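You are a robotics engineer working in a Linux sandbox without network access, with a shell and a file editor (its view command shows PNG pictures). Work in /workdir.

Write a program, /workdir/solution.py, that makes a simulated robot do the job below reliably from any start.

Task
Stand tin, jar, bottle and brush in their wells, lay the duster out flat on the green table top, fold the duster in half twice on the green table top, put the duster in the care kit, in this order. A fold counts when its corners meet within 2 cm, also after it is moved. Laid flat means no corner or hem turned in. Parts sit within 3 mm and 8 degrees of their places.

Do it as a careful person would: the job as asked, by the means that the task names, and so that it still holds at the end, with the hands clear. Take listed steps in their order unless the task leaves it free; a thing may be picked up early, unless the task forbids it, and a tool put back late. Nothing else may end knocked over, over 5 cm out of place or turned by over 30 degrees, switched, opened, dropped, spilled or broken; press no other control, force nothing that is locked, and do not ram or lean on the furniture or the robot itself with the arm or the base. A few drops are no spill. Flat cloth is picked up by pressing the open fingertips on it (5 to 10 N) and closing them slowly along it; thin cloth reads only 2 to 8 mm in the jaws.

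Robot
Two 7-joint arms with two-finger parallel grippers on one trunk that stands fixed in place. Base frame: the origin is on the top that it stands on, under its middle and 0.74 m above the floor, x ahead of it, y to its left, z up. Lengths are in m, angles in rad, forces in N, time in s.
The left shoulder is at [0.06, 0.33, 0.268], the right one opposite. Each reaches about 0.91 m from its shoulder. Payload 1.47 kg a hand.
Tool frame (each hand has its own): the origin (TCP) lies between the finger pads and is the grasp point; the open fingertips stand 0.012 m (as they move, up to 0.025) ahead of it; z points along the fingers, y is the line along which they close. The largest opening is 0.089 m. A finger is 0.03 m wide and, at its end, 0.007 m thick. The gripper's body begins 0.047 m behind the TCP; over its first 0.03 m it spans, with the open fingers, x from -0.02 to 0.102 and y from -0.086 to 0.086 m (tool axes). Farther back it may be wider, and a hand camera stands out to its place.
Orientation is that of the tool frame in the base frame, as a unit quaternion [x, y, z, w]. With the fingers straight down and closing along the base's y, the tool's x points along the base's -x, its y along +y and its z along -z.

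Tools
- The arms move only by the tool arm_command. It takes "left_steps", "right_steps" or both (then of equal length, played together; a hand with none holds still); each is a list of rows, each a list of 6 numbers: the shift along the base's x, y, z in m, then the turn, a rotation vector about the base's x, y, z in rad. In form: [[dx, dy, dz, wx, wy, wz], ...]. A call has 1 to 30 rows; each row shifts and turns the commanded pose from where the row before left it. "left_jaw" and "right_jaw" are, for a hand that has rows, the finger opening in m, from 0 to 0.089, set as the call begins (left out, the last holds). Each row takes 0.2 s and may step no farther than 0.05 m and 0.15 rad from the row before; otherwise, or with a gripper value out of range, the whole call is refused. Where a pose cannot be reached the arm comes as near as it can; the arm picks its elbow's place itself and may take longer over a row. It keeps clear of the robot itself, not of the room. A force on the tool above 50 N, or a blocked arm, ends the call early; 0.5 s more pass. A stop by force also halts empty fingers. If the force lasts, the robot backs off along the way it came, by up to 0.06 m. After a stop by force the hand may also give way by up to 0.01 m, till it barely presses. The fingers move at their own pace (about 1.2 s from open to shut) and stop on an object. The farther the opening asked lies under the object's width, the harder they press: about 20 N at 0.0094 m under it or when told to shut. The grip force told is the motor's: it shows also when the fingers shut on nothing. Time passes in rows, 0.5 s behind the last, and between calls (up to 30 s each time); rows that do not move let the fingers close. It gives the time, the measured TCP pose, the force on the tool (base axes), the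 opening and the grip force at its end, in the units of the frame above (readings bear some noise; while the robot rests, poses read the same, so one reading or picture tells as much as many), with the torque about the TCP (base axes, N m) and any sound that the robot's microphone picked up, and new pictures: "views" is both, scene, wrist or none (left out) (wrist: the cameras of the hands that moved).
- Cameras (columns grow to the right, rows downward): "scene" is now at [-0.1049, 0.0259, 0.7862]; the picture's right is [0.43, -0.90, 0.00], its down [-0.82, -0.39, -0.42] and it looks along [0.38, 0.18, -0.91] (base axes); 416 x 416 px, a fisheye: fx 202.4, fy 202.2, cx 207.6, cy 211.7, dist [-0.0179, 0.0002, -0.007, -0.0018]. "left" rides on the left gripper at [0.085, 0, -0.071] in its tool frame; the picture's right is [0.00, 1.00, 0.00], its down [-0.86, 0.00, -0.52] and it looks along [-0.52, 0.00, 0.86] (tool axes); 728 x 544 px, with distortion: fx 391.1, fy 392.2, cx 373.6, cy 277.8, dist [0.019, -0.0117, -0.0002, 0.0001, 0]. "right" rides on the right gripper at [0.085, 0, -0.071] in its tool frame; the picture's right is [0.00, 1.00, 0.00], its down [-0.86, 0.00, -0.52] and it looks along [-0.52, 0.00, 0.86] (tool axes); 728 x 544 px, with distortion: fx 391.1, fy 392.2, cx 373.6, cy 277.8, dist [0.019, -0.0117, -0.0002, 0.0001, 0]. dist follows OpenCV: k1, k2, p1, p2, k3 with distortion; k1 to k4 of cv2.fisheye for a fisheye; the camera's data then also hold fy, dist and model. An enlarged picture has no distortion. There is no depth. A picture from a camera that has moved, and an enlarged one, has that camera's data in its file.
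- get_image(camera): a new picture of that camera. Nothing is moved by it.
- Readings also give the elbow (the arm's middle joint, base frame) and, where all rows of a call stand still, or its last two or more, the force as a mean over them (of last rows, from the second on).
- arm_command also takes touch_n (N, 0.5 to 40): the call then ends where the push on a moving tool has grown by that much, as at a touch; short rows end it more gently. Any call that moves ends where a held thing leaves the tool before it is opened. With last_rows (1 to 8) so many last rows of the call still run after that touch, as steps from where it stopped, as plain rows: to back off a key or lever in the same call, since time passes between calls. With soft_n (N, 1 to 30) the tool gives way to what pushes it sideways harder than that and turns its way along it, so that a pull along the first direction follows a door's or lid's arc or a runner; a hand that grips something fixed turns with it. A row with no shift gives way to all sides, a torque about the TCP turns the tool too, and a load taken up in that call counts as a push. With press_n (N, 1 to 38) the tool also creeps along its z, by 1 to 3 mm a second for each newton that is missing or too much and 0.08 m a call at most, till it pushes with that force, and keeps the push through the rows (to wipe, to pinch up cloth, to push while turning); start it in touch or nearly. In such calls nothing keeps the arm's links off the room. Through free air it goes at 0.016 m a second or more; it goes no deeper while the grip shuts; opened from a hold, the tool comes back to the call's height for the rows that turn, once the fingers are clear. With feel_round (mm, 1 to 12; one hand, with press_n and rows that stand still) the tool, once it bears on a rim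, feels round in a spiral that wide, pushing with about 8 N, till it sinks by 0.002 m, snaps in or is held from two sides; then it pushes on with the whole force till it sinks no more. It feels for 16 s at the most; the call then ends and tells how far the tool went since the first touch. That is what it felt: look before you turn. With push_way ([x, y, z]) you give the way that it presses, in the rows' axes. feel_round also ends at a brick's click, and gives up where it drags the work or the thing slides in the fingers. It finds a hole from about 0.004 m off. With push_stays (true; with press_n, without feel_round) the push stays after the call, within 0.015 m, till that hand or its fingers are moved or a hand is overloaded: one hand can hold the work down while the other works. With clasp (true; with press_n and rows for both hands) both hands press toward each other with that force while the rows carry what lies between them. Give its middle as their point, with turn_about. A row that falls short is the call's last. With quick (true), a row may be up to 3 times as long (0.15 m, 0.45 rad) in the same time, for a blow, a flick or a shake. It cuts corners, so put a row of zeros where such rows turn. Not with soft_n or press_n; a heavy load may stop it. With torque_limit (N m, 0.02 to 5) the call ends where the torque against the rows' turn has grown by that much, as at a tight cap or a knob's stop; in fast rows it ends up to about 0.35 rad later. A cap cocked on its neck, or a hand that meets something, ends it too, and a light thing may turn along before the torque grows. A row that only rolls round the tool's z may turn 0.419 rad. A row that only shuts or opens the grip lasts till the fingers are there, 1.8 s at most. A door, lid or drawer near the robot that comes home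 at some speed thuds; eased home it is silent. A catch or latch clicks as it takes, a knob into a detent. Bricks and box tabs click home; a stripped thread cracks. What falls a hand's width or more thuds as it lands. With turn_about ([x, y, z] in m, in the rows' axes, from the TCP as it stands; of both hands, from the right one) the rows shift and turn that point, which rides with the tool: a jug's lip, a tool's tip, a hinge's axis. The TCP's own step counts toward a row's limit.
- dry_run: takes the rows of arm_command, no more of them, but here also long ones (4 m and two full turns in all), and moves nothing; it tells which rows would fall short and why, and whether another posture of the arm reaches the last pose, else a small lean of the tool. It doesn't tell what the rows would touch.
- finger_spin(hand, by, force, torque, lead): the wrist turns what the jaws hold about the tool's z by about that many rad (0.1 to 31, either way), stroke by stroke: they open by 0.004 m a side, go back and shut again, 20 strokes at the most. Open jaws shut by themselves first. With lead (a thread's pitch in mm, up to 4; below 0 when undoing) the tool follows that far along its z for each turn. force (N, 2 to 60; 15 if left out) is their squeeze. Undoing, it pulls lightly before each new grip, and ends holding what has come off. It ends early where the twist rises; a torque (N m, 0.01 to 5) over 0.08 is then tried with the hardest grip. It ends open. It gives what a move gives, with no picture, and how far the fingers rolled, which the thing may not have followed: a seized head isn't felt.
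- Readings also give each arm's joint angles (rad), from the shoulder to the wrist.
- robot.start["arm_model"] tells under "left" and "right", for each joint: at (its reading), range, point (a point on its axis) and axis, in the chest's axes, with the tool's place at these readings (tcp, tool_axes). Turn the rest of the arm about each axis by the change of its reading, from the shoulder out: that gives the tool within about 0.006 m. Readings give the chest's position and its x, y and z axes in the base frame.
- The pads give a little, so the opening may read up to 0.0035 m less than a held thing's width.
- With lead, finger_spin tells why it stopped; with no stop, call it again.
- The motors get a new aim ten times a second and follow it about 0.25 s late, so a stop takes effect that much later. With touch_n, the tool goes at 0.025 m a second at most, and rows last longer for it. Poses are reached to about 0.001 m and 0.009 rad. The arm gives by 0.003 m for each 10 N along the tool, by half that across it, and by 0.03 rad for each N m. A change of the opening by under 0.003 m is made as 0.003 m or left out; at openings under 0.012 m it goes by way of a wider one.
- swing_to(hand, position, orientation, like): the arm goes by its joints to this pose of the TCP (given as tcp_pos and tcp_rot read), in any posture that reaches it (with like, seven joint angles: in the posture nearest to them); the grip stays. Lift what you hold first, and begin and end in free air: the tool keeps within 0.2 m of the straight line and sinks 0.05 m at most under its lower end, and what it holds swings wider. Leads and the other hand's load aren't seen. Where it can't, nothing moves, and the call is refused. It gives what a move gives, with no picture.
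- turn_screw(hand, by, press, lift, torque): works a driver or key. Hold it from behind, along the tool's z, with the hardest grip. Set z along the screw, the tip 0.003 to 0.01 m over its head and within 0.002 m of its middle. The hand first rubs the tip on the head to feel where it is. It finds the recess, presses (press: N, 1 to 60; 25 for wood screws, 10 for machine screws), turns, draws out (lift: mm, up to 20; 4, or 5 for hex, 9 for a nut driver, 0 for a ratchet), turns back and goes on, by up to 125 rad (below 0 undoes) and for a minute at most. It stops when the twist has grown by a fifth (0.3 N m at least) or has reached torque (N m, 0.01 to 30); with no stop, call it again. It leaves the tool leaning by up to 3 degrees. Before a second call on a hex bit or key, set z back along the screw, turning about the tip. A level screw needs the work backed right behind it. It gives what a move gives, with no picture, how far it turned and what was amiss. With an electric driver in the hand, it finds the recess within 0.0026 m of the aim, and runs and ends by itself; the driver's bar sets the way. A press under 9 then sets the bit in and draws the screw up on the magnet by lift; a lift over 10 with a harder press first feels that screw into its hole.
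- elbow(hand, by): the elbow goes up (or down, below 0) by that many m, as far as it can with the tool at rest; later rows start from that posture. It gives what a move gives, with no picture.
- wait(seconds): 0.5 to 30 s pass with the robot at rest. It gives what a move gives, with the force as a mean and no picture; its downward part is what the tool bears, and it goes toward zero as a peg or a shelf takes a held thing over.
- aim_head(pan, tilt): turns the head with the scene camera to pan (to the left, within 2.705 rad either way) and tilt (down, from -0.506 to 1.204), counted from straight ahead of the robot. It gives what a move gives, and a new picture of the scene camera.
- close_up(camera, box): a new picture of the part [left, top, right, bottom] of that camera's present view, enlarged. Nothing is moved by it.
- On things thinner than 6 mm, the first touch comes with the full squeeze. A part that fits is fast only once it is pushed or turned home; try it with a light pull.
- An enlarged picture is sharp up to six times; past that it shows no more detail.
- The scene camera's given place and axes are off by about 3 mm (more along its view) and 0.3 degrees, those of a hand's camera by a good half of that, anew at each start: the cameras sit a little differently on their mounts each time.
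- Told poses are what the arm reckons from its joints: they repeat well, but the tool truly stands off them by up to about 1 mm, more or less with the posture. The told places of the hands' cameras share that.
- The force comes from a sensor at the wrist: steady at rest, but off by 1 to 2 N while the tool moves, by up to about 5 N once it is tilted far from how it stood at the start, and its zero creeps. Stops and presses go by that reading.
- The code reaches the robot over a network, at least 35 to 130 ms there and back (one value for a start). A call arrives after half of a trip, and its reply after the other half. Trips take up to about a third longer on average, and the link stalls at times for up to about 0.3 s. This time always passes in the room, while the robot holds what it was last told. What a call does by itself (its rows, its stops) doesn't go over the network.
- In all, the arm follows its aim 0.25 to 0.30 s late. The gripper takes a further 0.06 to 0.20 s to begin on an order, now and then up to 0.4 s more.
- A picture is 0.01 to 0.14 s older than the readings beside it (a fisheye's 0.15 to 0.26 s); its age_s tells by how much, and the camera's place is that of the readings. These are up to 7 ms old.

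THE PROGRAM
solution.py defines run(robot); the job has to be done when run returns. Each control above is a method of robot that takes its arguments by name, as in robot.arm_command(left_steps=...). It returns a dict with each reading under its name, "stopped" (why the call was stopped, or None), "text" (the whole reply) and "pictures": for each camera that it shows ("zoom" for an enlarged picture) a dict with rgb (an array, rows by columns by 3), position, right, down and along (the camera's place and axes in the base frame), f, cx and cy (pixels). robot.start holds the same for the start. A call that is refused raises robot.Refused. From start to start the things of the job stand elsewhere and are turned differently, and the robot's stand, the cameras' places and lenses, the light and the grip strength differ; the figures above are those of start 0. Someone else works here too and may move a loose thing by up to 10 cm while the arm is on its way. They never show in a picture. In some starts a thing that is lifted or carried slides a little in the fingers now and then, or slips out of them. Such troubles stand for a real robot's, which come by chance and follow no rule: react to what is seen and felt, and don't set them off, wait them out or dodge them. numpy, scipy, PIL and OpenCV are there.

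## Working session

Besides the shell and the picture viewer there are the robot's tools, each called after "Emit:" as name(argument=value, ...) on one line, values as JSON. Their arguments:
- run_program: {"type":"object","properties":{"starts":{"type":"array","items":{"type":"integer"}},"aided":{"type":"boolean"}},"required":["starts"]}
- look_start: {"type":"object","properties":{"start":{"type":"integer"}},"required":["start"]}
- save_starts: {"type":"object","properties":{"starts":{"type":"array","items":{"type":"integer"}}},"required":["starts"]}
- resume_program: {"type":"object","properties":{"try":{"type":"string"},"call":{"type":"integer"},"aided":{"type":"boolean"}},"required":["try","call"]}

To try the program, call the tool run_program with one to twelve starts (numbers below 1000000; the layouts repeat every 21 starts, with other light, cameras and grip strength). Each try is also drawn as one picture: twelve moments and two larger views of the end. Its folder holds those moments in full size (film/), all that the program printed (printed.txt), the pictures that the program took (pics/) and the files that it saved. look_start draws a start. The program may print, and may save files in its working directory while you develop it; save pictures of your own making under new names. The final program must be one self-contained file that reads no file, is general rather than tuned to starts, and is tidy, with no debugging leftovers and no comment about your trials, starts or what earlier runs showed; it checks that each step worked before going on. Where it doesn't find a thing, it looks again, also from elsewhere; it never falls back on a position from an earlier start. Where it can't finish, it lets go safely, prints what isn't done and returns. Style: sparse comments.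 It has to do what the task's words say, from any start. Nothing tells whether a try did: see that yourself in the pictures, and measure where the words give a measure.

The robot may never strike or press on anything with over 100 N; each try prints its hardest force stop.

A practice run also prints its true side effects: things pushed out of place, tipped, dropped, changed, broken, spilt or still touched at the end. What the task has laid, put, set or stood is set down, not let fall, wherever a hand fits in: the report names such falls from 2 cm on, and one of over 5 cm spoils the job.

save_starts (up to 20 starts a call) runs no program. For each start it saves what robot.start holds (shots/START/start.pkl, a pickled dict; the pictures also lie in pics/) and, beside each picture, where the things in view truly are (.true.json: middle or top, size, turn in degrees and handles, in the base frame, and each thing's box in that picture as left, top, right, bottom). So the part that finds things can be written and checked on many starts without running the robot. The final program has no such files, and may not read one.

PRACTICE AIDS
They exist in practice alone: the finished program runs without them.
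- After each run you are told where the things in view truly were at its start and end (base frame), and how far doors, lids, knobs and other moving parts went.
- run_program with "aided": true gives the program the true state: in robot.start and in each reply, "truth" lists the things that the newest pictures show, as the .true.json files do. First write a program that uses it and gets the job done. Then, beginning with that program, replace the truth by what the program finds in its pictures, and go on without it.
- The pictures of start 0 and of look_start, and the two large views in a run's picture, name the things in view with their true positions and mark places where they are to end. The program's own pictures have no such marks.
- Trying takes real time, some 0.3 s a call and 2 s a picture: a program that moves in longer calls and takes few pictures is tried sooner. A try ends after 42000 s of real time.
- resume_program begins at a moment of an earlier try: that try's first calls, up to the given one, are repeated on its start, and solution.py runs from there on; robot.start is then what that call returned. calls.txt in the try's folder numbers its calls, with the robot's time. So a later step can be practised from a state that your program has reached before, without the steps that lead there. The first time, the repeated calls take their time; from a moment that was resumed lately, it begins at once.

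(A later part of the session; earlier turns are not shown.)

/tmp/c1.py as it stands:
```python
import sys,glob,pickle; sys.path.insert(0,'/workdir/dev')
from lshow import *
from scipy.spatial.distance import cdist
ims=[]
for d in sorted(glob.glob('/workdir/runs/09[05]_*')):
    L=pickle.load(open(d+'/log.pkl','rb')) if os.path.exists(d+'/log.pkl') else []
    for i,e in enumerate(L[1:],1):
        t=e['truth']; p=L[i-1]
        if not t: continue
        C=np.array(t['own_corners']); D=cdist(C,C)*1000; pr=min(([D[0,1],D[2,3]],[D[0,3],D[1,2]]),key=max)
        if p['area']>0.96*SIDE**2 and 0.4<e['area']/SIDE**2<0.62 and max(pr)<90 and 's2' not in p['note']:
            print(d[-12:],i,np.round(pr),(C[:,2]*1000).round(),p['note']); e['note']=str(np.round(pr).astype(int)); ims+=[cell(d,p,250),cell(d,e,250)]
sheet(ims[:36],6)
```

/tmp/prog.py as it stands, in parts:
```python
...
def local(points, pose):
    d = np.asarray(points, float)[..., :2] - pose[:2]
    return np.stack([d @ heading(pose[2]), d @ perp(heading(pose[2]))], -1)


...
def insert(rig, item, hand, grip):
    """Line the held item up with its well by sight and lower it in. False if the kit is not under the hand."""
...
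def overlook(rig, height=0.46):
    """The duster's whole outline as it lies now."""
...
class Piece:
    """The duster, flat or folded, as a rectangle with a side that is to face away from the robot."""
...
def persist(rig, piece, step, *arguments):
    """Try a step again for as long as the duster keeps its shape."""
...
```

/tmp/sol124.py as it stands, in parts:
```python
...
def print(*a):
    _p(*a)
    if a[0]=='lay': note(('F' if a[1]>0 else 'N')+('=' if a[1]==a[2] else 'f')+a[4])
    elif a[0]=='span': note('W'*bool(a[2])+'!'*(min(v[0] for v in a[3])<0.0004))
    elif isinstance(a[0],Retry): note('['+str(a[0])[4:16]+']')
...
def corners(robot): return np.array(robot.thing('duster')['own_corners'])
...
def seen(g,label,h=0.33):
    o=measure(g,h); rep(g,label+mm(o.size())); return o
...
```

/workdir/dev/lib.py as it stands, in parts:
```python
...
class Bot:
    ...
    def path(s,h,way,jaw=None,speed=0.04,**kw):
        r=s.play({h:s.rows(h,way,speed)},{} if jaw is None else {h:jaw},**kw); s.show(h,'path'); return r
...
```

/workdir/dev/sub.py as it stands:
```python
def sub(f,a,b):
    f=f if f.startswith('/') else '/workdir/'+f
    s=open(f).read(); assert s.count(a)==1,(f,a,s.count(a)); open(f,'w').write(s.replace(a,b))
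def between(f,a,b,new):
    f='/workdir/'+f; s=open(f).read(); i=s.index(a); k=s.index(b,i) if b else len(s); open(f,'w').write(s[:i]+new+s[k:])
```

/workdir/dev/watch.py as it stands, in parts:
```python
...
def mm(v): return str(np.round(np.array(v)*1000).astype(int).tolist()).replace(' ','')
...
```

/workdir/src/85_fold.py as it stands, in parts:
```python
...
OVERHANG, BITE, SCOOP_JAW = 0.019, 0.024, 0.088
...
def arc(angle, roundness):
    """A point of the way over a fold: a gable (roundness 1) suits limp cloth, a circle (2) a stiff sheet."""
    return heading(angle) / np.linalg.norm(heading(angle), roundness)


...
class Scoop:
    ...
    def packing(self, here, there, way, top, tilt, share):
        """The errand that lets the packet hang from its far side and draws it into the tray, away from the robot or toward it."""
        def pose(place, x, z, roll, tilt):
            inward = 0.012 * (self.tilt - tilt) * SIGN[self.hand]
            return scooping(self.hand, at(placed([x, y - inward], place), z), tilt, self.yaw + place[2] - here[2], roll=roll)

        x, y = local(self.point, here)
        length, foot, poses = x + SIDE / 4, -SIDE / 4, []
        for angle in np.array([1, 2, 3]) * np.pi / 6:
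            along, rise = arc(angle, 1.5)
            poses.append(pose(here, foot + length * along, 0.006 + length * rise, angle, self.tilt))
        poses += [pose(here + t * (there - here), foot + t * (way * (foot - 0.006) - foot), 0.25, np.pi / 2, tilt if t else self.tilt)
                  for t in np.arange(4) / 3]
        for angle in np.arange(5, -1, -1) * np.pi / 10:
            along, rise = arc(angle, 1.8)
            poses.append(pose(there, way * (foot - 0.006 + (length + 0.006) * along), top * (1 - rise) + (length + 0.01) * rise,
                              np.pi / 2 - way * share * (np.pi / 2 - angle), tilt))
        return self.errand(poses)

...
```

```bash
cd /workdir && ls runs | tail -5; grep -n '^## ' runs/138_*/trace.txt | tail -22 | cut -c1-330; ls runs/138_*/rec | tail -60 | grep png; cat dev/mont.py; cat dev/watch.py
```

```text
134_start167
135_start167
136_start167
137_start167
138_start149
360:## c6 n 161 [[481,29,158],[339,18,1],[334,17,2],[480,28,154]] tips [[484,133,138],[478,51,143]] [81,20] 0.158
370:## c9 n 165 [[389,29,114],[338,18,1],[334,17,2],[391,28,110]] tips [[398,132,92],[389,47,95]] [23,20] 0.114
380:## c12 n 169 [[334,26,34],[337,18,1],[333,17,3],[341,26,32]] tips [[348,130,15],[337,44,15]] [23,20] 0.034
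386:## off n 171 [[328,16,10],[333,22,1],[329,21,1],[324,31,3]] tips [[357,160,102],[343,18,102]] [215,220] 0.016
397:## look n=176 area 0.271 sides [153 145 149 141] 0.26 
398:## F2[150,155] 16/17 [[-1,-6,10],[5,-1,1],[1,-1,1],[-5,8,3]] top 0.016
437:## look n=195 area 0.273 sides [150 141 153 144] 0.25 
460:## look n=206 area 0.271 sides [140 154 144 150] 0.27 
476:## before n 213 [[622,28,6],[613,32,-6],[614,28,-6],[605,23,2]] tips [[614,167,63],[614,25,63]] [884,879] 0.016
489:## took right tilt 0.8 edge 0.5995 True n 219 [[621,29,27],[614,37,17],[613,32,21],[604,28,26]] tips [[614,167,63],[620,51,5]] [884,32] 0.027
492:## before n 220 [[621,29,27],[614,37,17],[613,32,21],[604,28,26]] tips [[614,167,63],[620,51,5]] [884,32] 0.027
505:## took left tilt 0.8 edge 0.5995 True n 226 [[621,29,28],[614,37,17],[613,33,21],[604,28,26]] tips [[619,142,4],[620,51,6]] [35,32] 0.028
518:## c3 n 231 [[474,35,170],[474,43,158],[475,37,160],[475,25,155]] tips [[475,146,150],[472,59,153]] [35,29] 0.171
528:## c6 n 235 [[402,-130,273],[403,-125,260],[403,-130,263],[404,-143,262]] tips [[404,-31,250],[402,-112,250]] [35,29] 0.273
548:## c9 n 243 [[413,-219,172],[413,-215,159],[413,-220,162],[411,-233,161]] tips [[414,-120,145],[413,-201,148]] [35,29] 0.172
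558:## c12 n 247 [[508,-221,90],[505,-218,76],[503,-222,81],[493,-229,83]] tips [[509,-122,63],[510,-204,64]] [35,29] 0.09
568:## c15 n 251 [[518,-220,50],[514,-216,37],[511,-219,42],[501,-224,45]] tips [[519,-122,24],[520,-204,24]] [35,29] 0.05
574:## off n 253 [[528,-239,13],[520,-238,6],[519,-241,6],[513,-247,10]] tips [[520,-98,109],[521,-228,109]] [215,220] 0.05
585:## look n=258 area 0.207 sides [129 135 138  96] 0.21 
590:## look n=260 area 0.205 sides [123 133 138  99] 0.21 
591:## tray[136,153] 17/17 [[8,2,13],[0,3,6],[-1,0,6],[-7,-6,10]] top 0.05
592:## [[-76,-83],[-75,-75],[-78,-74],[-84,-68]] [np.float64(0.5995), np.float64(0.5985), np.float64(0.5995), np.float64(0.6), np.float64(0.5995), np.float64(0.5995), np.float64(0.5995), np.float64(0.6), np.float64(0.6), np.float64(0.5995), np.float64(0.5995), np.float64(0.6005)]
167_scene.png
168_left.png
169_right.png
171_scene.png
176_left.png
195_left.png
206_left.png
212_left.png
213_scene.png
219_scene.png
220_scene.png
226_scene.png
229_scene.png
230_left.png
231_right.png
233_scene.png
234_left.png
235_right.png
241_scene.png
242_left.png
243_right.png
245_scene.png
246_left.png
247_right.png
249_scene.png
250_left.png
251_right.png
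253_scene.png
258_left.png
260_left.png
import sys,cv2,numpy as np,glob
out=sys.argv[1]; cols=int(sys.argv[2]); w=int(sys.argv[3]); fs=sys.argv[4:]
h=int(w*544/728); ims=[]
for f in fs:
    im=cv2.imread(f); s=min(w/im.shape[1],h/im.shape[0]); im=cv2.resize(im,None,fx=s,fy=s,interpolation=cv2.INTER_AREA if s<1 else cv2.INTER_CUBIC)
    c=np.zeros((h,w,3),np.uint8); c[:im.shape[0],:im.shape[1]]=im[:h,:w]
    cv2.putText(c,'/'.join(f.split('/')[-2:])[-28:-4],(3,14),0,0.45,(255,255,0),1); ims.append(c)
while len(ims)%cols: ims.append(np.zeros_like(ims[0]))
cv2.imwrite(out,np.vstack([np.hstack(ims[i:i+cols]) for i in range(0,len(ims),cols)]))
# wraps the cloth steps to log what they saw and chose
import pickle, os
harness.quiet(globals())
LOG=[]
def _truth(rig):
    try: return rig.robot.thing('duster')
    except Exception: return None
def _wrap():
    G=globals(); o0=G['overlook']
    def overlook(rig,*a,**k):
        o=o0(rig,*a,**k); t=_truth(rig); cam=[c for c in rig.state['pictures']][0]
        LOG.append(dict(kit=rig.kit,table=rig.table,mask=np.packbits(o.mask),grid=(o.grid[0,0],o.mask.shape),pic=f'rec/{rig.robot.n:03d}_{cam}.png',n=rig.robot.n,rim=o.rim,area=o.area,corners=[(c.point,c.inward,c.quality) for c in o.corners],truth=t,marks=[],note=''))
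        print(f'look n={rig.robot.n} area {o.area/SIDE**2:.3f} sides',(sides_of(o.quad())*1000).round().astype(int),t and t['lies_open'],((o.shortfalls()*1000).round(),(o.widths().min(1)*1000).round(),(o.widths().max(1)*1000).round()) if o.area>0.9*SIDE**2 else ''); save(); return o
    G['overlook']=overlook
    p0=G['pinch']
    def pinch(rig,slides,force,*a,**k):
        if LOG: LOG[-1]['marks']+=[(h,tips(rig,h)[:2]) for h in slides]
        r=p0(rig,slides,force,*a,**k); print('pinched n=',rig.robot.n,[rig.opening(h) for h in slides]); note(' '.join(f'{h[0]}{rig.opening(h)*1000:.1f}'+'w'*(rig.state[h+'_finger_force']<12) for h in slides)); return r
    G['pinch']=pinch
    d0=G['spread']
    def spread(rig,*a):
        ok=d0(rig,*a)
        if not ok: note('x')
        return ok
    G['spread']=spread
    t0=G['tighten']
    def tighten(rig,*a):
        s=t0(rig,*a); note(f's{s*1000:.0f}'); return s
    G['tighten']=tighten
_p=print
def print(*a):
    _p(*a)
    if a[0]=='lay': note(('F' if a[1]>0 else 'N')+('=' if a[1]==a[2] else 'f')+a[4])
    elif a[0]=='span': note('W'*bool(a[2])+'!'*(min(v[0] for v in a[3])<0.0004))
    elif isinstance(a[0],Retry): note('['+str(a[0])[4:16]+']')
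def note(s):
    if LOG: LOG[-1]['note']+=' '+s; save()
def save(): pickle.dump(LOG,open('log.pkl','wb'))
_wrap()
def start(robot):
    robot=harness.Spy(robot); g=Lookout(robot); return robot,g
def resumed(robot):
    """A rig for a resumed try, with the items in their wells."""
    import json
    robot,g=start(robot); robot.tag='cloth'; i=int(os.getcwd().split('start')[-1])%21
    f=pickle.load(open(f'/workdir/shots/{i}/start.pkl','rb')); st=g.state; g.state=f; g.find_table(); g.state=st
    T=json.load(open(f'/workdir/shots/{i}/pics/000_scene.true.json')); T=T if isinstance(T,list) else T.get('things',T)
    k=[t for t in T if t['name']=='care kit' and 'centre' in t][0]; g.kit=np.r_[k['centre'][:2],np.radians(k['yaw'])]
    for it in ITEMS: g.filled.add(it.name); g.note(it,upright(placed(it.well,g.kit),g.kit[2],WELL_FLOOR))
    return robot,g
def snap(g,*cams):
    keep=g.state.get('pictures')
    for c in cams: g.call('get_image',camera=c)
    g.state['pictures']=keep
def zoom(g,pt,half=45):
    v=g.look('scene'); u=v.project(np.array(pt)); g.call('close_up',camera='scene',box=[int(u[0]-half),int(u[1]-half),int(u[0]+half),int(u[1]+half)])
def corners(robot): return np.array(robot.thing('duster')['own_corners'])
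def true_pair(o,robot,which):
    C=corners(robot)[:,:2]; k=np.argsort(C[:,0]); k=k[:2] if which=='near' else k[2:] if which=='far' else which
    return [min(o.corners,key=lambda c:norm(c.point-C[i])) for i in k]
def meet(robot):
    C=corners(robot); d=cdist(C,C)*1000
    pairs=min(([d[0,1],d[2,3]],[d[0,3],d[1,2]]),key=max)
    return f'pairs {np.round(pairs).astype(int).tolist()} all {d.max():.0f} top {robot.thing("duster")["top_z"]}'
def check(g,label,h=0.36):
    o=measure(g,h); r=cv2.minAreaRect(o.rim.astype(np.float32))[1]; m=meet(g.robot)
    print(label,'n=',g.robot.n,m,'box',np.round(np.array(r)*1000)); note(m[6:].split(' top')[0].replace(' ','')); return o
def stage(g,label,hands):
    snap(g,'scene'); p=np.mean([tips(g,h) for h in hands],0)
    print(label,np.round(p*1000).astype(int).tolist(),str(np.round((corners(g.robot)-at(p,0))*1000).astype(int).tolist()).replace(' ',''),(sides_of(corners(g.robot))*1000).round(),[round(float(g.aims[h][1][2,0]),2) for h in hands])
def stepwise():
    def hang_and_lay(rig,errands,outline,way,force,reach):
        if not errands or not get_ready(rig,errands): return False
        stage(rig,'over',HANDS); take_up(rig,errands,force,tries=2); stage(rig,'pinch',HANDS); S=stops_of(errands)
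        play(rig,*S[3:-5],step=0.02); stage(rig,'hang',HANDS)
        play(rig,*S[-5:-1],step=0.02)
        rig.cloth=np.mean([tips(rig,h)[:2] for h in HANDS],0)[None]-0.055*way; tip_over(rig,way,reach); return True
    globals()['hang_and_lay']=hang_and_lay
def rel(g,label,pic=False,half=40):
    p=np.mean([tips(g,h) for h in HANDS],0)
    if pic: zoom(g,p*[1,1,0.5]+[-0.02,0,0],half)
    else: snap(g,'scene')
    print(label,np.round(p*1000).astype(int).tolist(),str(np.round((corners(g.robot)-at(p,0))*1000).astype(int).tolist()).replace(' ',''))
def both(g,d,step=0.02,**k):
    play(g,{h:(g.aims[h][0]+d,g.aims[h][1]) for h in HANDS},step=step,**k)
def wzoom(g,hand,pt,half=0.03):
    v=g.look(hand); u=v.project(np.array(pt)); h=half*v.focal[0]/norm(pt-v.eye)
    g.call('close_up',camera=hand,box=[int(max(0,u[0]-h)),int(max(0,u[1]-h)),int(min(727,u[0]+h)),int(min(543,u[1]+h))])
def cs(g,label):
    snap(g,'scene'); C=corners(g.robot); print(label,str(np.round(C*1000).astype(int).tolist()).replace(' ',''),(sides_of(C)*1000).round())
def pair_stops(g,way,path):
    """rigid pair from where it is: (centre xy, z, roll)"""
    mid=np.mean([tips(g,h) for h in HANDS],0); base=g.__dict__.setdefault('base',None) or {h:(g.aims[h][0]-mid,g.aims[h][1]) for h in HANDS}; g.base=base
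    S=[]
    for xy,z,roll in path:
        T=turned(at(roll*perp(way),0.0)); S.append({h:(at(np.array(xy),z)+T@base[h][0],T@base[h][1]) for h in HANDS})
    return S
def withdraw(g,jaw=0.02):
    g.glide({h:[(g.aims[h][0]-d*g.aims[h][1][:,2]+z*UP,g.aims[h][1]) for d,z in ((0,0),(0,0),(0.01,0),(0.02,0),(0.035,0),(0.06,0.01),(0.08,0.03))] for h in HANDS},{h:jaw for h in HANDS})
def wipe_in(g,y,roll=0.55,top=0.17):
    X=g.table[1]; way=np.array([-1.,0]); g.base=None
    S=pair_stops(g,way,[((X+0.015,y),top,roll),((X+0.01,y),0.06,roll),((X-0.05,y),0.03,roll),((X-0.17,y),0.016,roll),((X-0.19,y),0.012,roll)])
    play(g,*S[:2],step=0.02); rel(g,'beyond'); play(g,*S[2:],step=0.02); rel(g,'landed'); withdraw(g); g.cloth=np.array([[X-0.13,y]])
def mm(v): return str(np.round(np.array(v)*1000).astype(int).tolist()).replace(' ','')
def rep(g,label,way=None):
    C=corners(g.robot); D3=cdist(C,C)*1000; D2=cdist(C[:,:2],C[:,:2])*1000
    if D2.max()>150:
        pr=min(([(0,1),(2,3)],[(0,3),(1,2)]),key=lambda p:max(D2[a] for a in p)); s=' '.join(f'{a}{b}:{D2[a,b]:.0f}/{D3[a,b]:.0f}{mm(C[a]-C[b])}' for a,b in pr)
    else: s=f'{D2.max():.0f}/{D3.max():.0f} {mm(C-C.mean(0)*[1,1,0])}'
    print(label,s,'top',g.robot.thing('duster')['top_z']); note(label+' '+s.split(' [')[0][:30]); return C
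def seen(g,label,h=0.33):
    o=measure(g,h); rep(g,label+mm(o.size())); return o
```

```bash
cd /workdir && R=runs/138_start149/rec; python dev/mont.py viz/m.png 4 480 $R/233_scene.png $R/234_left.png $R/235_right.png $R/241_scene.png $R/242_left.png $R/243_right.png $R/245_scene.png $R/246_left.png $R/247_right.png $R/250_left.png $R/251_right.png $R/260_left.png; sed -n 518,575p runs/138_start149/trace.txt | grep -v '^      q' | cut -c1-260
```

```text
## c3 n 231 [[474,35,170],[474,43,158],[475,37,160],[475,25,155]] tips [[475,146,150],[472,59,153]] [35,29] 0.171
[232 t=980.9 796s] arm_command {} L n=16 p=[0.4058, -0.0188, 0.2706] F=[-0.3, -4.5, 0.6] o=0.0035/27.3 R n=16 p=[0.4023, -0.1229, 0.2697] F=[-0.1, 4.6, 0.7] o=0.0029/27.4
[233 t=None 798s] get_image {'camera': 'scene'}
      cloth [[0.402, -0.13, 0.273], [0.403, -0.125, 0.26], [0.403, -0.13, 0.263], [0.404, -0.143, 0.262]] open 0.08 top 0.273 {}
[234 t=None 801s] get_image {'camera': 'left'}
      cloth [[0.402, -0.13, 0.273], [0.403, -0.125, 0.26], [0.403, -0.13, 0.263], [0.404, -0.143, 0.262]] open 0.08 top 0.273 {}
[235 t=None 803s] get_image {'camera': 'right'}
      cloth [[0.402, -0.13, 0.273], [0.403, -0.125, 0.26], [0.403, -0.13, 0.263], [0.404, -0.143, 0.262]] open 0.08 top 0.273 {}
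## c6 n 235 [[402,-130,273],[403,-125,260],[403,-130,263],[404,-143,262]] tips [[404,-31,250],[402,-112,250]] [35,29] 0.273
[236 t=982.5 815s] elbow {'by': 0.0299} L n=0 p=[0.405, -0.0188, 0.27] F=[-0.3, -4.7, 1.1] o=0.0035/28.5
[237 t=985.0 840s] arm_command {} L n=9 p=[0.3699, -0.1064, 0.1943] F=[-0.5, -4.0, 0.9] o=0.0035/27.9 R n=9 p=[0.3676, -0.2105, 0.1961] F=[-0.1, 3.8, 0.7] o=0.0029/28.0
[238 t=985.9 848s] arm_command {} L n=1 p=[0.3704, -0.1059, 0.1752] F=[-0.3, -4.4, 1.1] o=0.0035/27.0 R n=1 p=[0.3675, -0.2104, 0.1776] F=[0.0, 4.5, 0.5] o=0.0029/28.0
[239 t=987.0 858s] elbow {'by': 0.0308} L n=0 p=[0.3703, -0.1059, 0.175] F=[-0.1, -4.5, 1.1] o=0.0035/28.0
[240 t=988.3 870s] arm_command {} L n=3 p=[0.416, -0.1073, 0.1655] F=[-0.4, -4.5, 1.1] o=0.0035/27.7 R n=3 p=[0.4145, -0.2123, 0.1689] F=[0.0, 4.3, 0.5] o=0.0029/28.4
[241 t=None 872s] get_image {'camera': 'scene'}
      cloth [[0.413, -0.219, 0.172], [0.413, -0.215, 0.159], [0.413, -0.22, 0.162], [0.411, -0.233, 0.161]] open 0.08 top 0.172 {}
[242 t=None 874s] get_image {'camera': 'left'}
      cloth [[0.413, -0.219, 0.172], [0.413, -0.215, 0.159], [0.413, -0.22, 0.162], [0.411, -0.233, 0.161]] open 0.08 top 0.172 {}
[243 t=None 876s] get_image {'camera': 'right'}
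      cloth [[0.413, -0.219, 0.172], [0.413, -0.215, 0.159], [0.413, -0.22, 0.162], [0.411, -0.233, 0.161]] open 0.08 top 0.172 {}
## c9 n 243 [[413,-219,172],[413,-215,159],[413,-220,162],[411,-233,161]] tips [[414,-120,145],[413,-201,148]] [35,29] 0.172
[244 t=991.5 901s] arm_command {} L n=10 p=[0.5108, -0.1081, 0.0836] F=[-0.3, -1.1, 1.1] o=0.0035/27.8 R n=10 p=[0.5119, -0.2162, 0.0857] F=[-0.2, 1.4, 0.6] o=0.0029/28.2
[245 t=None 903s] get_image {'camera': 'scene'}
      cloth [[0.508, -0.221, 0.09], [0.505, -0.218, 0.076], [0.503, -0.222, 0.081], [0.493, -0.229, 0.083]] open 0.17 top 0.09 {}
[246 t=None 905s] get_image {'camera': 'left'}
      cloth [[0.508, -0.221, 0.09], [0.505, -0.218, 0.076], [0.503, -0.222, 0.081], [0.493, -0.229, 0.083]] open 0.16 top 0.09 {}
[247 t=None 907s] get_image {'camera': 'right'}
      cloth [[0.508, -0.221, 0.09], [0.505, -0.218, 0.076], [0.503, -0.222, 0.081], [0.493, -0.229, 0.083]] open 0.17 top 0.09 {}
## c12 n 247 [[508,-221,90],[505,-218,76],[503,-222,81],[493,-229,83]] tips [[509,-122,63],[510,-204,64]] [35,29] 0.09
[248 t=993.5 921s] arm_command {} L n=4 p=[0.5212, -0.1087, 0.0443] F=[0.1, 0.0, 1.9] o=0.0035/27.8 R n=4 p=[0.5221, -0.2158, 0.0449] F=[-0.2, 0.5, 1.3] o=0.0029/28.0
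[249 t=None 922s] get_image {'camera': 'scene'}
      cloth [[0.518, -0.22, 0.05], [0.514, -0.216, 0.037], [0.511, -0.219, 0.042], [0.501, -0.224, 0.045]] open 0.18 top 0.05 {}
[250 t=None 924s] get_image {'camera': 'left'}
      cloth [[0.518, -0.22, 0.05], [0.514, -0.216, 0.037], [0.511, -0.219, 0.042], [0.501, -0.224, 0.045]] open 0.18 top 0.05 {}
[251 t=None 927s] get_image {'camera': 'right'}
      cloth [[0.518, -0.22, 0.05], [0.514, -0.216, 0.037], [0.511, -0.219, 0.042], [0.501, -0.224, 0.045]] open 0.18 top 0.05 {}
## c15 n 251 [[518,-220,50],[514,-216,37],[511,-219,42],[501,-224,45]] tips [[519,-122,24],[520,-204,24]] [35,29] 0.05
[252 t=996.2 940s] arm_command {'left_jaw': 0.022, 'right_jaw': 0.022} L n=8 p=[0.5217, -0.0846, 0.1299] F=[-0.4, -0.6, 1.6] o=0.0215/0.1 R n=8 p=[0.5234, -0.2404, 0.1307] F=[0.1, 0.4, 0.3] o=0.022/0.1
[253 t=None 941s] get_image {'camera': 'scene'}
      cloth [[0.528, -0.239, 0.013], [0.52, -0.238, 0.006], [0.519, -0.241, 0.006], [0.513, -0.247, 0.01]] open 0.21 top 0.05 {}
## off n 253 [[528,-239,13],[520,-238,6],[519,-241,6],[513,-247,10]] tips [[520,-98,109],[521,-228,109]] [215,220] 0.05
[254 t=999.0 944s] arm_command {} R n=9 p=[0.3299, -0.3854, 0.3294] F=[0.4, 0.2, 0.1] o=0.022/0.1
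```

View /workdir/viz/m.png

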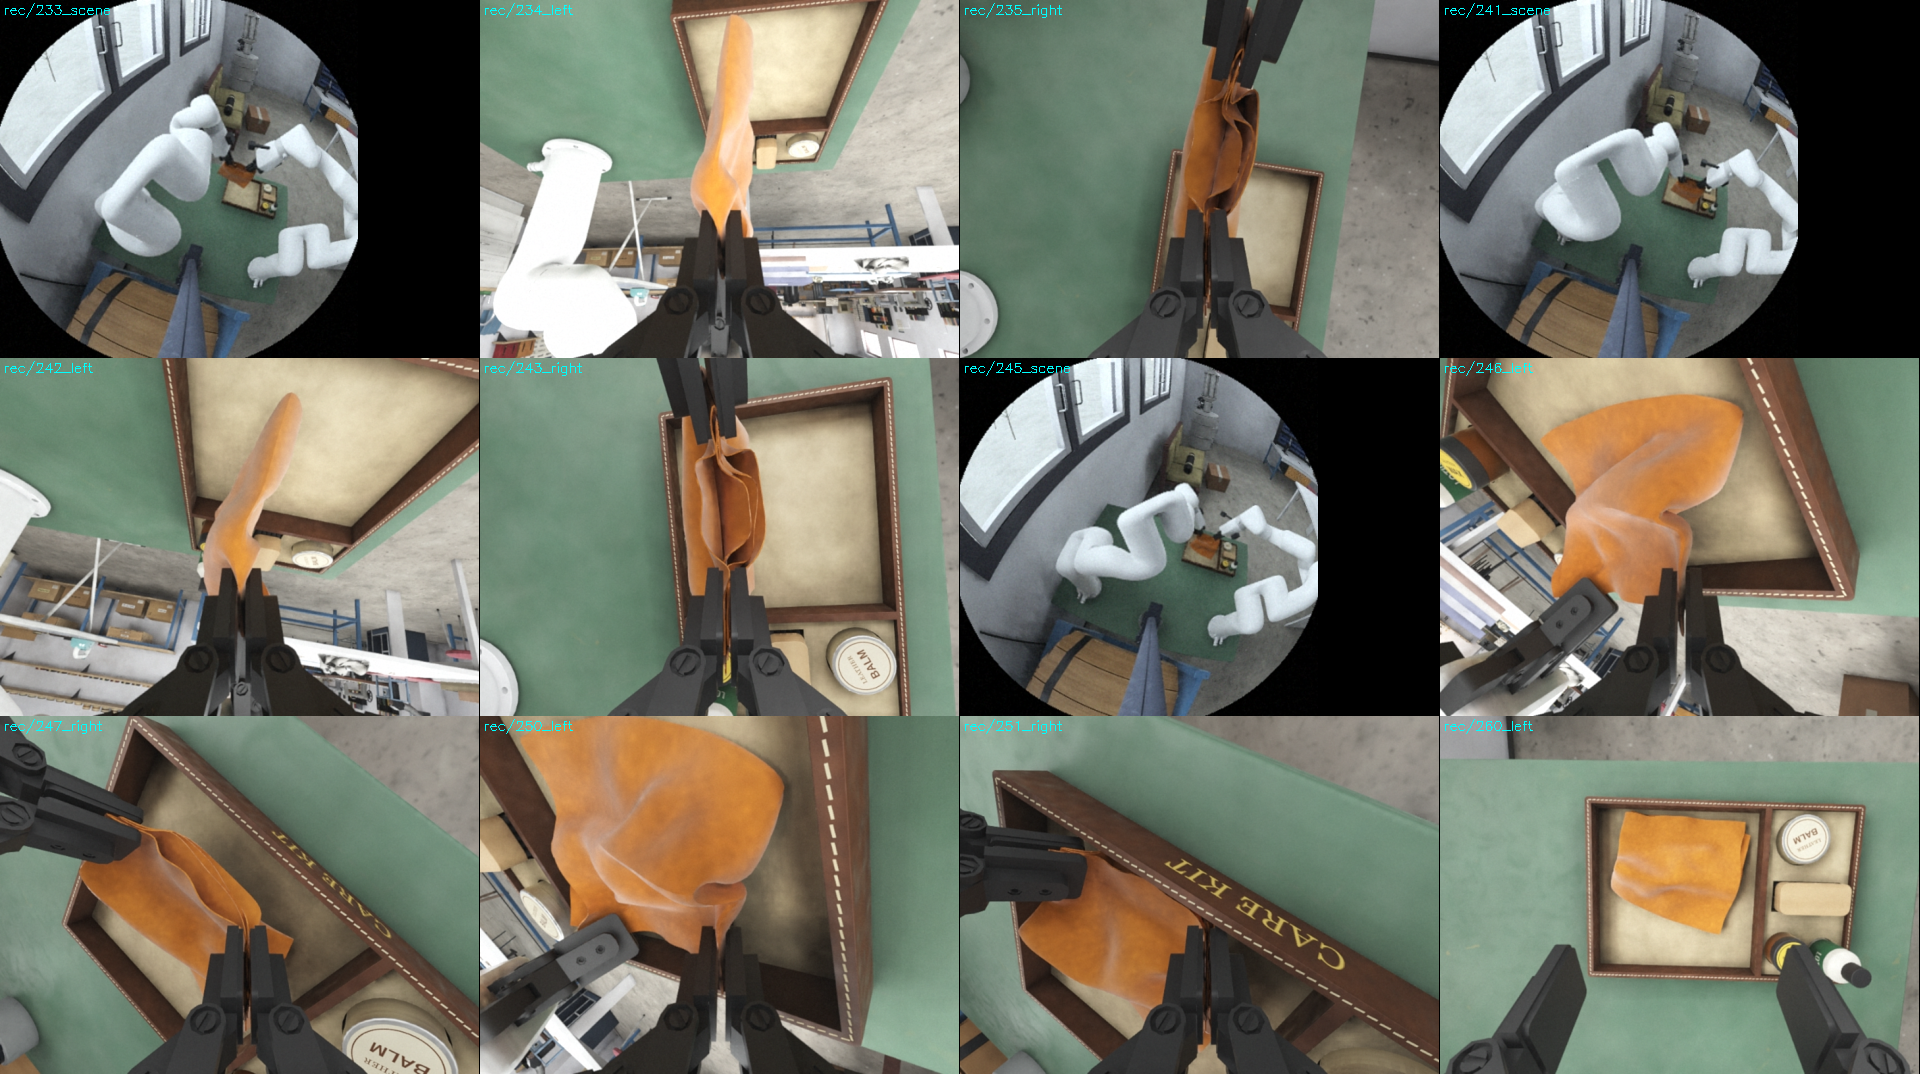

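```bash
cd /workdir && python - <<'E'
import sys; sys.path.insert(0,'dev')
from sub import *
sub('src/85_fold.py','''        poses += [pose(here + t * (there - here), foot + t * (way * (foot - 0.006) - foot), 0.25, np.pi / 2, tilt if t else self.tilt)
                  for t in np.arange(4) / 3]
        for angle in np.arange(5, -1, -1) * np.pi / 10:
            along, rise = arc(angle, 1.8)
            poses.append(pose(there, way * (foot - 0.006 + (length + 0.006) * along), top * (1 - rise) + (length + 0.01) * rise,
                              np.pi / 2 - way * share * (np.pi / 2 - angle), tilt))
''','''        poses += [pose(here + t * (there - here), foot + t * (way * (foot - 0.01) - foot), 0.25, np.pi / 2, tilt if t else self.tilt)
                  for t in np.arange(4) / 3]
        for t in np.linspace(0, 1, 6):
            along, rise = arc((1 - t) * np.pi / 2, 1.4)
            poses.append(pose(there, way * (foot - 0.01 + (length + 0.01) * along), top * (1 - rise) + (length + 0.003) * rise,
                              (1 - way * share * t ** 2) * np.pi / 2, tilt))
''')
E
head -5 runs/138_start149/calls.txt | cut -c1-200; wc -l runs/138_start149/calls.txt; sed -n 500,512p runs/138_start149/calls.txt | cut -c1-160; sed -n 455,480p runs/138_start149/trace.txt | grep -v '^      q' | cut -c1-200; timeout 500 python dev/k7.py 2 7 8 19 2>&1 | tail -20
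```

```text
1 5.9 s arm_command
2 11.6 s arm_command
3 11.7 s get_image
4 17.1 s arm_command
5 17.2 s get_image
556 runs/138_start149/calls.txt
500 926.4 s arm_command
501 928.4 s arm_command
502 928.5 s get_image
503 933.3 s arm_command
504 934.5 s elbow
505 939.8 s arm_command
506 944.3 s arm_command
507 946.5 s arm_command
508 946.6 s get_image
509 946.8 s get_image
510 953.5 s arm_command
511 955.2 s arm_command
512 956.5 s arm_command
[205 t=928.4 616s] arm_command {'left_jaw': 0.089} L n=6 p=[0.4505, 0.1026, 0.226] F=[-0.1, -0.1, 1.3] o=0.0887/0.0
[206 t=None 617s] get_image {'camera': 'left'}
      cloth [[0.622, 0.028, 0.006], [0.613, 0.032, -0.006], [0.614, 0.028, -0.006], [0.605, 0.023, 0.002]] open 0.27 top 0.016 {}
## look n=206 area 0.271 sides [140 154 144 150] 0.27 
[207 t=933.3 623s] arm_command {'left_jaw': 0.088} L n=3 p=[0.47, 0.1124, 0.2182] F=[0.1, -0.2, 1.2] o=0.0884/0.0
[208 t=934.5 624s] elbow {'by': 0.0336} L n=0 p=[0.4696, 0.1123, 0.218] F=[0.0, -0.3, 1.3] o=0.0887/0.0
[209 t=939.8 627s] arm_command {} L n=23 p=[0.6162, 0.1838, 0.1688] F=[-0.4, -0.2, 1.3] o=0.0887/0.0
[210 t=944.3 631s] arm_command {'right_jaw': 0.088} R n=11 p=[0.616, -0.113, 0.1705] F=[-0.2, 0.3, 0.6] o=0.0879/0.0
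[211 t=946.5 633s] arm_command {'left_jaw': 0.088, 'right_jaw': 0.088} L n=4 p=[0.6161, 0.1836, 0.0795] F=[-0.1, 0.0, 1.3] o=0.0884/0.1 R n=4 p=[0.6157, 0.0074, 0.0809] F=[-0.4, 0.3, 0.8] o=0.0879/0.0
[212 t=None 634s] get_image {'camera': 'left'}
      cloth [[0.622, 0.028, 0.006], [0.613, 0.032, -0.006], [0.614, 0.028, -0.006], [0.605, 0.023, 0.002]] open 0.27 top 0.016 {}
[213 t=None 634s] get_image {'camera': 'scene'}
      cloth [[0.622, 0.028, 0.006], [0.613, 0.032, -0.006], [0.614, 0.028, -0.006], [0.605, 0.023, 0.002]] open 0.27 top 0.016 {}
## before n 213 [[622,28,6],[613,32,-6],[614,28,-6],[605,23,2]] tips [[614,167,63],[614,25,63]] [884,879] 0.016
[214 t=953.5 638s] arm_command {'touch_n': 10} R n=8 p=[0.6165, 0.0704, -0.0054] F=[-0.3, 0.2, 0.5] o=0.0879/0.1
[215 t=955.2 641s] arm_command {} R n=5 p=[0.6173, 0.0695, 0.0363] F=[-0.2, 0.3, 0.4] o=0.0879/0.1
2 F1 F2 packed 100 5 34
7 F1 F2 packed 95 6 41
8 F1 F2 packed 99 3 34
19 F1 F2 packed 99 6 34
```

```bash
cd /workdir && cp dev/body.py /tmp/body_full.py && cat > dev/body.py <<'E'
g.cloth=np.array([[0.54,0.1]]); overlook(g,0.32); o=overlook(g,0.32); side=0.289
persist(g,Piece(g,o,0.0),pack,side); o=seen(g,'tray',0.32); print(mm(local(corners(robot),g.kit)-TRAY),g.edges)
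E
cp dev/c1.py solution.py
```

```text
(no output)
```

Emit:
resume_program(try="138_start149", call=502, aided=true)

```text
start 149: the program ran to its end; ended at 1017 s after 58 calls; force stops 0; side effects: none; picture: runs/139_start149/film.png
truly, at the start (base frame, m): care kit middle [0.446, -0.211, 0.015], turned 89.0 degrees; horsehair brush middle [0.196, -0.072, 0.018], turned -155.0 degrees; balm tin middle [0.058, -0.196, 0.014], turned 173.0 degrees; wax jar middle [0.232, -0.367, 0.021], turned 79.0 degrees; lotion bottle middle [0.296, -0.381, 0.042], turned 95.0 degrees; duster middle [0.375, 0.19, 0.02], its own corners [[0.407, 0.06, 0.001], [0.388, 0.19, 0.001], [0.276, 0.295, 0.001], [0.43, 0.174, 0.021]], 20% lying open; green table top top [0.25, 0.012, 0.0], turned 0.0 degrees; care kit top [0.447, -0.161, 0.005], turned 89.0 degrees
truly, at the end (base frame, m): care kit middle [0.446, -0.211, 0.015], turned 89.0 degrees; horsehair brush middle [0.443, -0.309, 0.03], turned 179.0 degrees; balm tin middle [0.506, -0.299, 0.026], turned 116.0 degrees; wax jar middle [0.38, -0.286, 0.033], turned 55.0 degrees; lotion bottle middle [0.377, -0.331, 0.054], turned -164.0 degrees; duster middle [0.481, -0.176, 0.013], its own corners [[0.519, -0.245, 0.019], [0.52, -0.241, 0.012], [0.51, -0.247, 0.012], [0.501, -0.252, 0.018]], 20% lying open; green table top top [0.25, 0.012, 0.0], turned 0.0 degrees; care kit top [0.447, -0.16, 0.005], turned 89.0 degrees
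```

```bash
cd /workdir; grep '^## ' runs/139_*/trace.txt | tail -12 | cut -c1-200; R=runs/139_start149/rec; ls $R | grep png | tail -22 | tr '\n' ' '; python dev/mont.py viz/m.png 4 480 $(ls $R/*.png | grep -v scene | tail -12)
```

```text
## before n 18 [[621,29,29],[614,37,18],[614,33,23],[604,28,27]] tips [[614,166,64],[621,51,8]] [887,29] 0.029
## took left tilt 0.8 edge 0.5998 True n 24 [[621,29,29],[614,37,18],[614,33,23],[604,28,27]] tips [[619,142,4],[621,51,8]] [93,29] 0.029
## c3 n 29 [[476,36,169],[476,44,158],[477,38,161],[478,27,157]] tips [[476,148,149],[473,61,153]] [29,29] 0.17
## c6 n 33 [[402,-129,273],[404,-126,260],[404,-130,265],[405,-142,263]] tips [[402,-30,250],[400,-111,250]] [29,29] 0.273
## c9 n 41 [[409,-218,158],[410,-214,144],[410,-218,149],[411,-231,148]] tips [[408,-119,131],[408,-200,134]] [29,29] 0.158
## c12 n 45 [[499,-219,85],[496,-217,71],[496,-220,76],[488,-230,77]] tips [[499,-122,59],[500,-203,60]] [29,29] 0.085
## c15 n 49 [[519,-219,50],[513,-215,37],[512,-218,42],[501,-224,46]] tips [[518,-122,24],[520,-203,24]] [29,29] 0.05
## off n 51 [[519,-245,19],[520,-241,12],[510,-247,12],[501,-252,18]] tips [[519,-98,110],[522,-228,109]] [215,220] 0.034
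## look n=56 area 0.197 sides [140  96 136 130] 0.2 
## look n=58 area 0.197 sides [138  97 134 123] 0.2 
## tray[126,151] 22/23 [[6,1,19],[7,5,12],[-3,-1,12],[-12,-6,18]] top 0.034
## [[-82,-74],[-78,-75],[-84,-65],[-89,-56]] [np.float64(0.6), np.float64(0.5995), np.float64(0.6005)]
011_scene.png 017_scene.png 018_scene.png 024_scene.png 027_scene.png 028_left.png 029_right.png 031_scene.png 032_left.png 033_right.png 039_scene.png 040_left.png 041_right.png 043_scene.png 044_left.png 045_right.png 047_scene.png 048_left.png 049_right.png 051_scene.png 056_left.png 058_left.png 
```

View /workdir/viz/m.png

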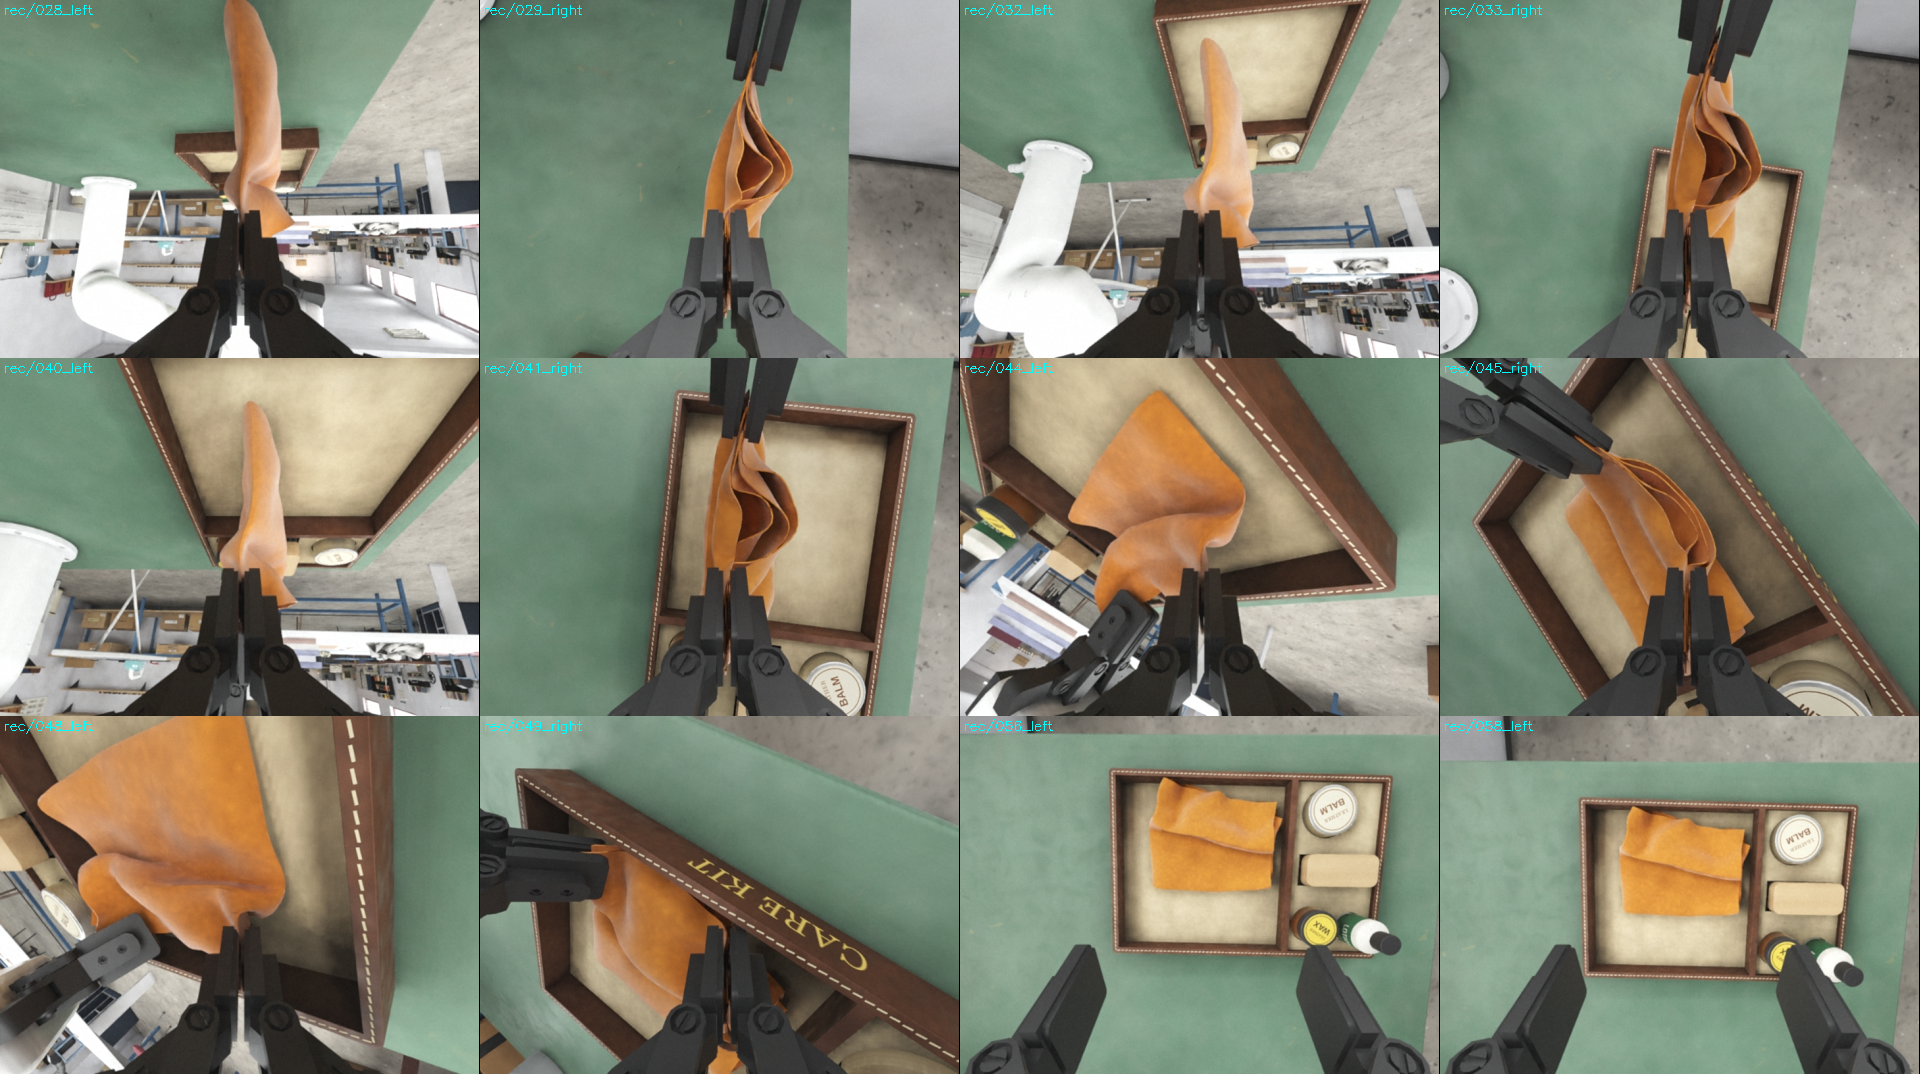

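```bash
cd /workdir && python - <<'E'
import sys; sys.path.insert(0,'dev')
from sub import *
sub('src/85_fold.py','''            along, rise = arc((1 - t) * np.pi / 2, 1.4)
            poses.append(pose(there, way * (foot - 0.01 + (length + 0.01) * along), top * (1 - rise) + (length + 0.003) * rise,
                              (1 - way * share * t ** 2) * np.pi / 2, tilt))''','''            along, rise = arc((1 - t) * np.pi / 2, 1.5)
            poses.append(pose(there, way * (foot - 0.01 + (length + 0.01) * along), top * (1 - rise) + (length - BITE - 0.005) * rise,
                              (1 - way * share * t ** 1.5) * np.pi / 2, tilt))''')
E
cat dev/fl1.py | head -60; echo ------; cat dev/fl2.py | head -70; echo -----; cat dev/fl3.py
```

```text
import sys,glob,pickle,numpy as np,re,collections,os
from scipy.spatial.distance import cdist
SIDE=0.289; S=collections.defaultdict(list); n=0
for d in sorted(glob.glob('/workdir/runs/*_start*')):
    if not os.path.exists(d+'/log.pkl') or int(d.split('/')[-1][:3])<49: continue
    L=pickle.load(open(d+'/log.pkl','rb')); n+=len(L)
    for e,f in zip(L,L[1:]):
        a,b=e['area']/SIDE**2,f['area']/SIDE**2
        if not e['truth'] or a>0.75 or '[' in e['note'] or e.get('stage'): continue
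        C=np.array(e['truth']['own_corners'])[:,:2]; M=dict(e['marks'])
        m=re.search(r' ([NF])=',e['note'])
        if len(M)==2 and m:
            D=cdist(list(M.values()),C); k=D.argmin(1); s=np.sort(D,1)
            kind=''.join(sorted('-' if x[0]>0.055 else 'C' if x[1]>0.075 else 'd' for x in s))
            rel='' if '-' in kind else 'adj' if (k[0]-k[1])%2 else 'diag'
            S[kind,rel,m[1]].append((a,b))
        elif len(M)==1:
            s=np.sort(cdist(list(M.values()),C)[0]); S['one','-' if s[0]>0.055 else 'C' if s[1]>0.075 else 'd',''].append((a,b))
print(n)
for k,v in sorted(S.items()):
    v=np.array(v); print(k,len(v),v.mean(0).round(2),'p>.75',(v[:,1]>0.75).mean().round(2),np.percentile(v[:,1],[20,50,80]).round(2))
------
exec(open('/workdir/dev/smoke.py').read().split("if __name__")[0])
import re
D=[]
for d in sorted(glob.glob('/workdir/runs/*_start*')):
    if not os.path.exists(d+'/log.pkl') or int(d.split('/')[-1][:3])<40: continue
    L=pickle.load(open(d+'/log.pkl','rb'))
    for k,e in enumerate(L):
        a=e['area']/SIDE**2
        if e.get('truth') and e['marks'] and a<0.9 and not e.get('stage') and os.path.exists(d+'/'+e['pic']) and (len(dict(e['marks']))==1 or re.search(r' [NF][=f]',e['note'])):
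            D.append((d,k,e,L[k-1] if k else None,L[k+1]['area']/SIDE**2 if k+1<len(L) else None))
print(len(D),collections.Counter(d.split('/')[-1][:3] for d,*_ in D))
pickle.dump(D,open('/workdir/viz/flat_data.pkl','wb'))
st=collections.Counter()
for d,k,e,prev,nxt in D:
    o=outline_of(e); C=np.array(e['truth']['own_corners'])[:,:2]; b=min(int(o.share*10),6)
    ids={}
    for c in o.corners:
        dd=np.linalg.norm(C-Hold(c,0).point,axis=1); ids[c]=dd.argmin() if dd.min()<0.055 else None
    P=sorted(itertools.combinations(o.corners,2),key=lambda p:-promise(o,*p,[]))
    good=[ids[a] is not None and ids[b] is not None and (ids[a]-ids[b])%2==1 and norm(a.point-b.point)>0.13 for a,b in P]
    st[b,'n']+=1; st[b,'avail']+=any(good); st[b,'top']+=bool(good and good[0])
print([(b,st[b,'n'],st[b,'avail'],st[b,'top']) for b in range(1,7)])
-----
exec(open('/workdir/dev/smoke.py').read().split("if __name__")[0])
D=pickle.load(open('/workdir/viz/flat_data.pkl','rb'))
def tile(d,e,nxt,px=380):
    o=outline_of(e); p,st,_=harness.rec(d+'/'+e['pic']); v=View(p,np.zeros(6)); half=0.2
    G=plan_grid(o.centre,half,2*half/px)[:px,:px]; u=v.project(at(G,0.006).reshape(-1,3)).reshape(px,px,2).astype(np.float32)
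    im=cv2.remap(p['rgb'][...,::-1].copy(),u[...,0],u[...,1],cv2.INTER_CUBIC)
    P=lambda q: tuple(((np.array(q)[:2]-G[0,0])/(2*half/px))[::-1].round().astype(int).tolist())
    for k,c in enumerate(e['truth']['own_corners']): cv2.circle(im,P(c),4,(255,0,0) if c[2]>0.004 else (255,255,0),-1); cv2.putText(im,str(k),(P(c)[0]+5,P(c)[1]-5),0,0.6,(255,0,0),2)
    for c in o.corners: cv2.putText(im,f'{c.quality*10:.0f}',P(c.point-0.02*c.inward),0,0.45,(255,255,255),1)
    for h,m in e['marks']: cv2.drawMarker(im,P(m),(0,0,255),cv2.MARKER_TILTED_CROSS,12,2)
    cv2.putText(im,f"{d.split('/')[-1]}:{e['n']} {o.share:.2f}>{nxt or 0:.2f}{e['note'][:14]}",(2,14),0,0.45,(0,255,255),1); return im
if __name__=='__main__':
    S=[x for x in D if any(k in x[0] for k in sys.argv[2:])][int(sys.argv[1]):][:20]
    T=[tile(d,e,n) for d,k,e,p,n in S]; T+=[T[0]*0]*(-len(T)%5)
    cv2.imwrite('/workdir/viz/m.png',np.vstack([np.hstack(T[i:i+5]) for i in range(0,len(T),5)]))
```

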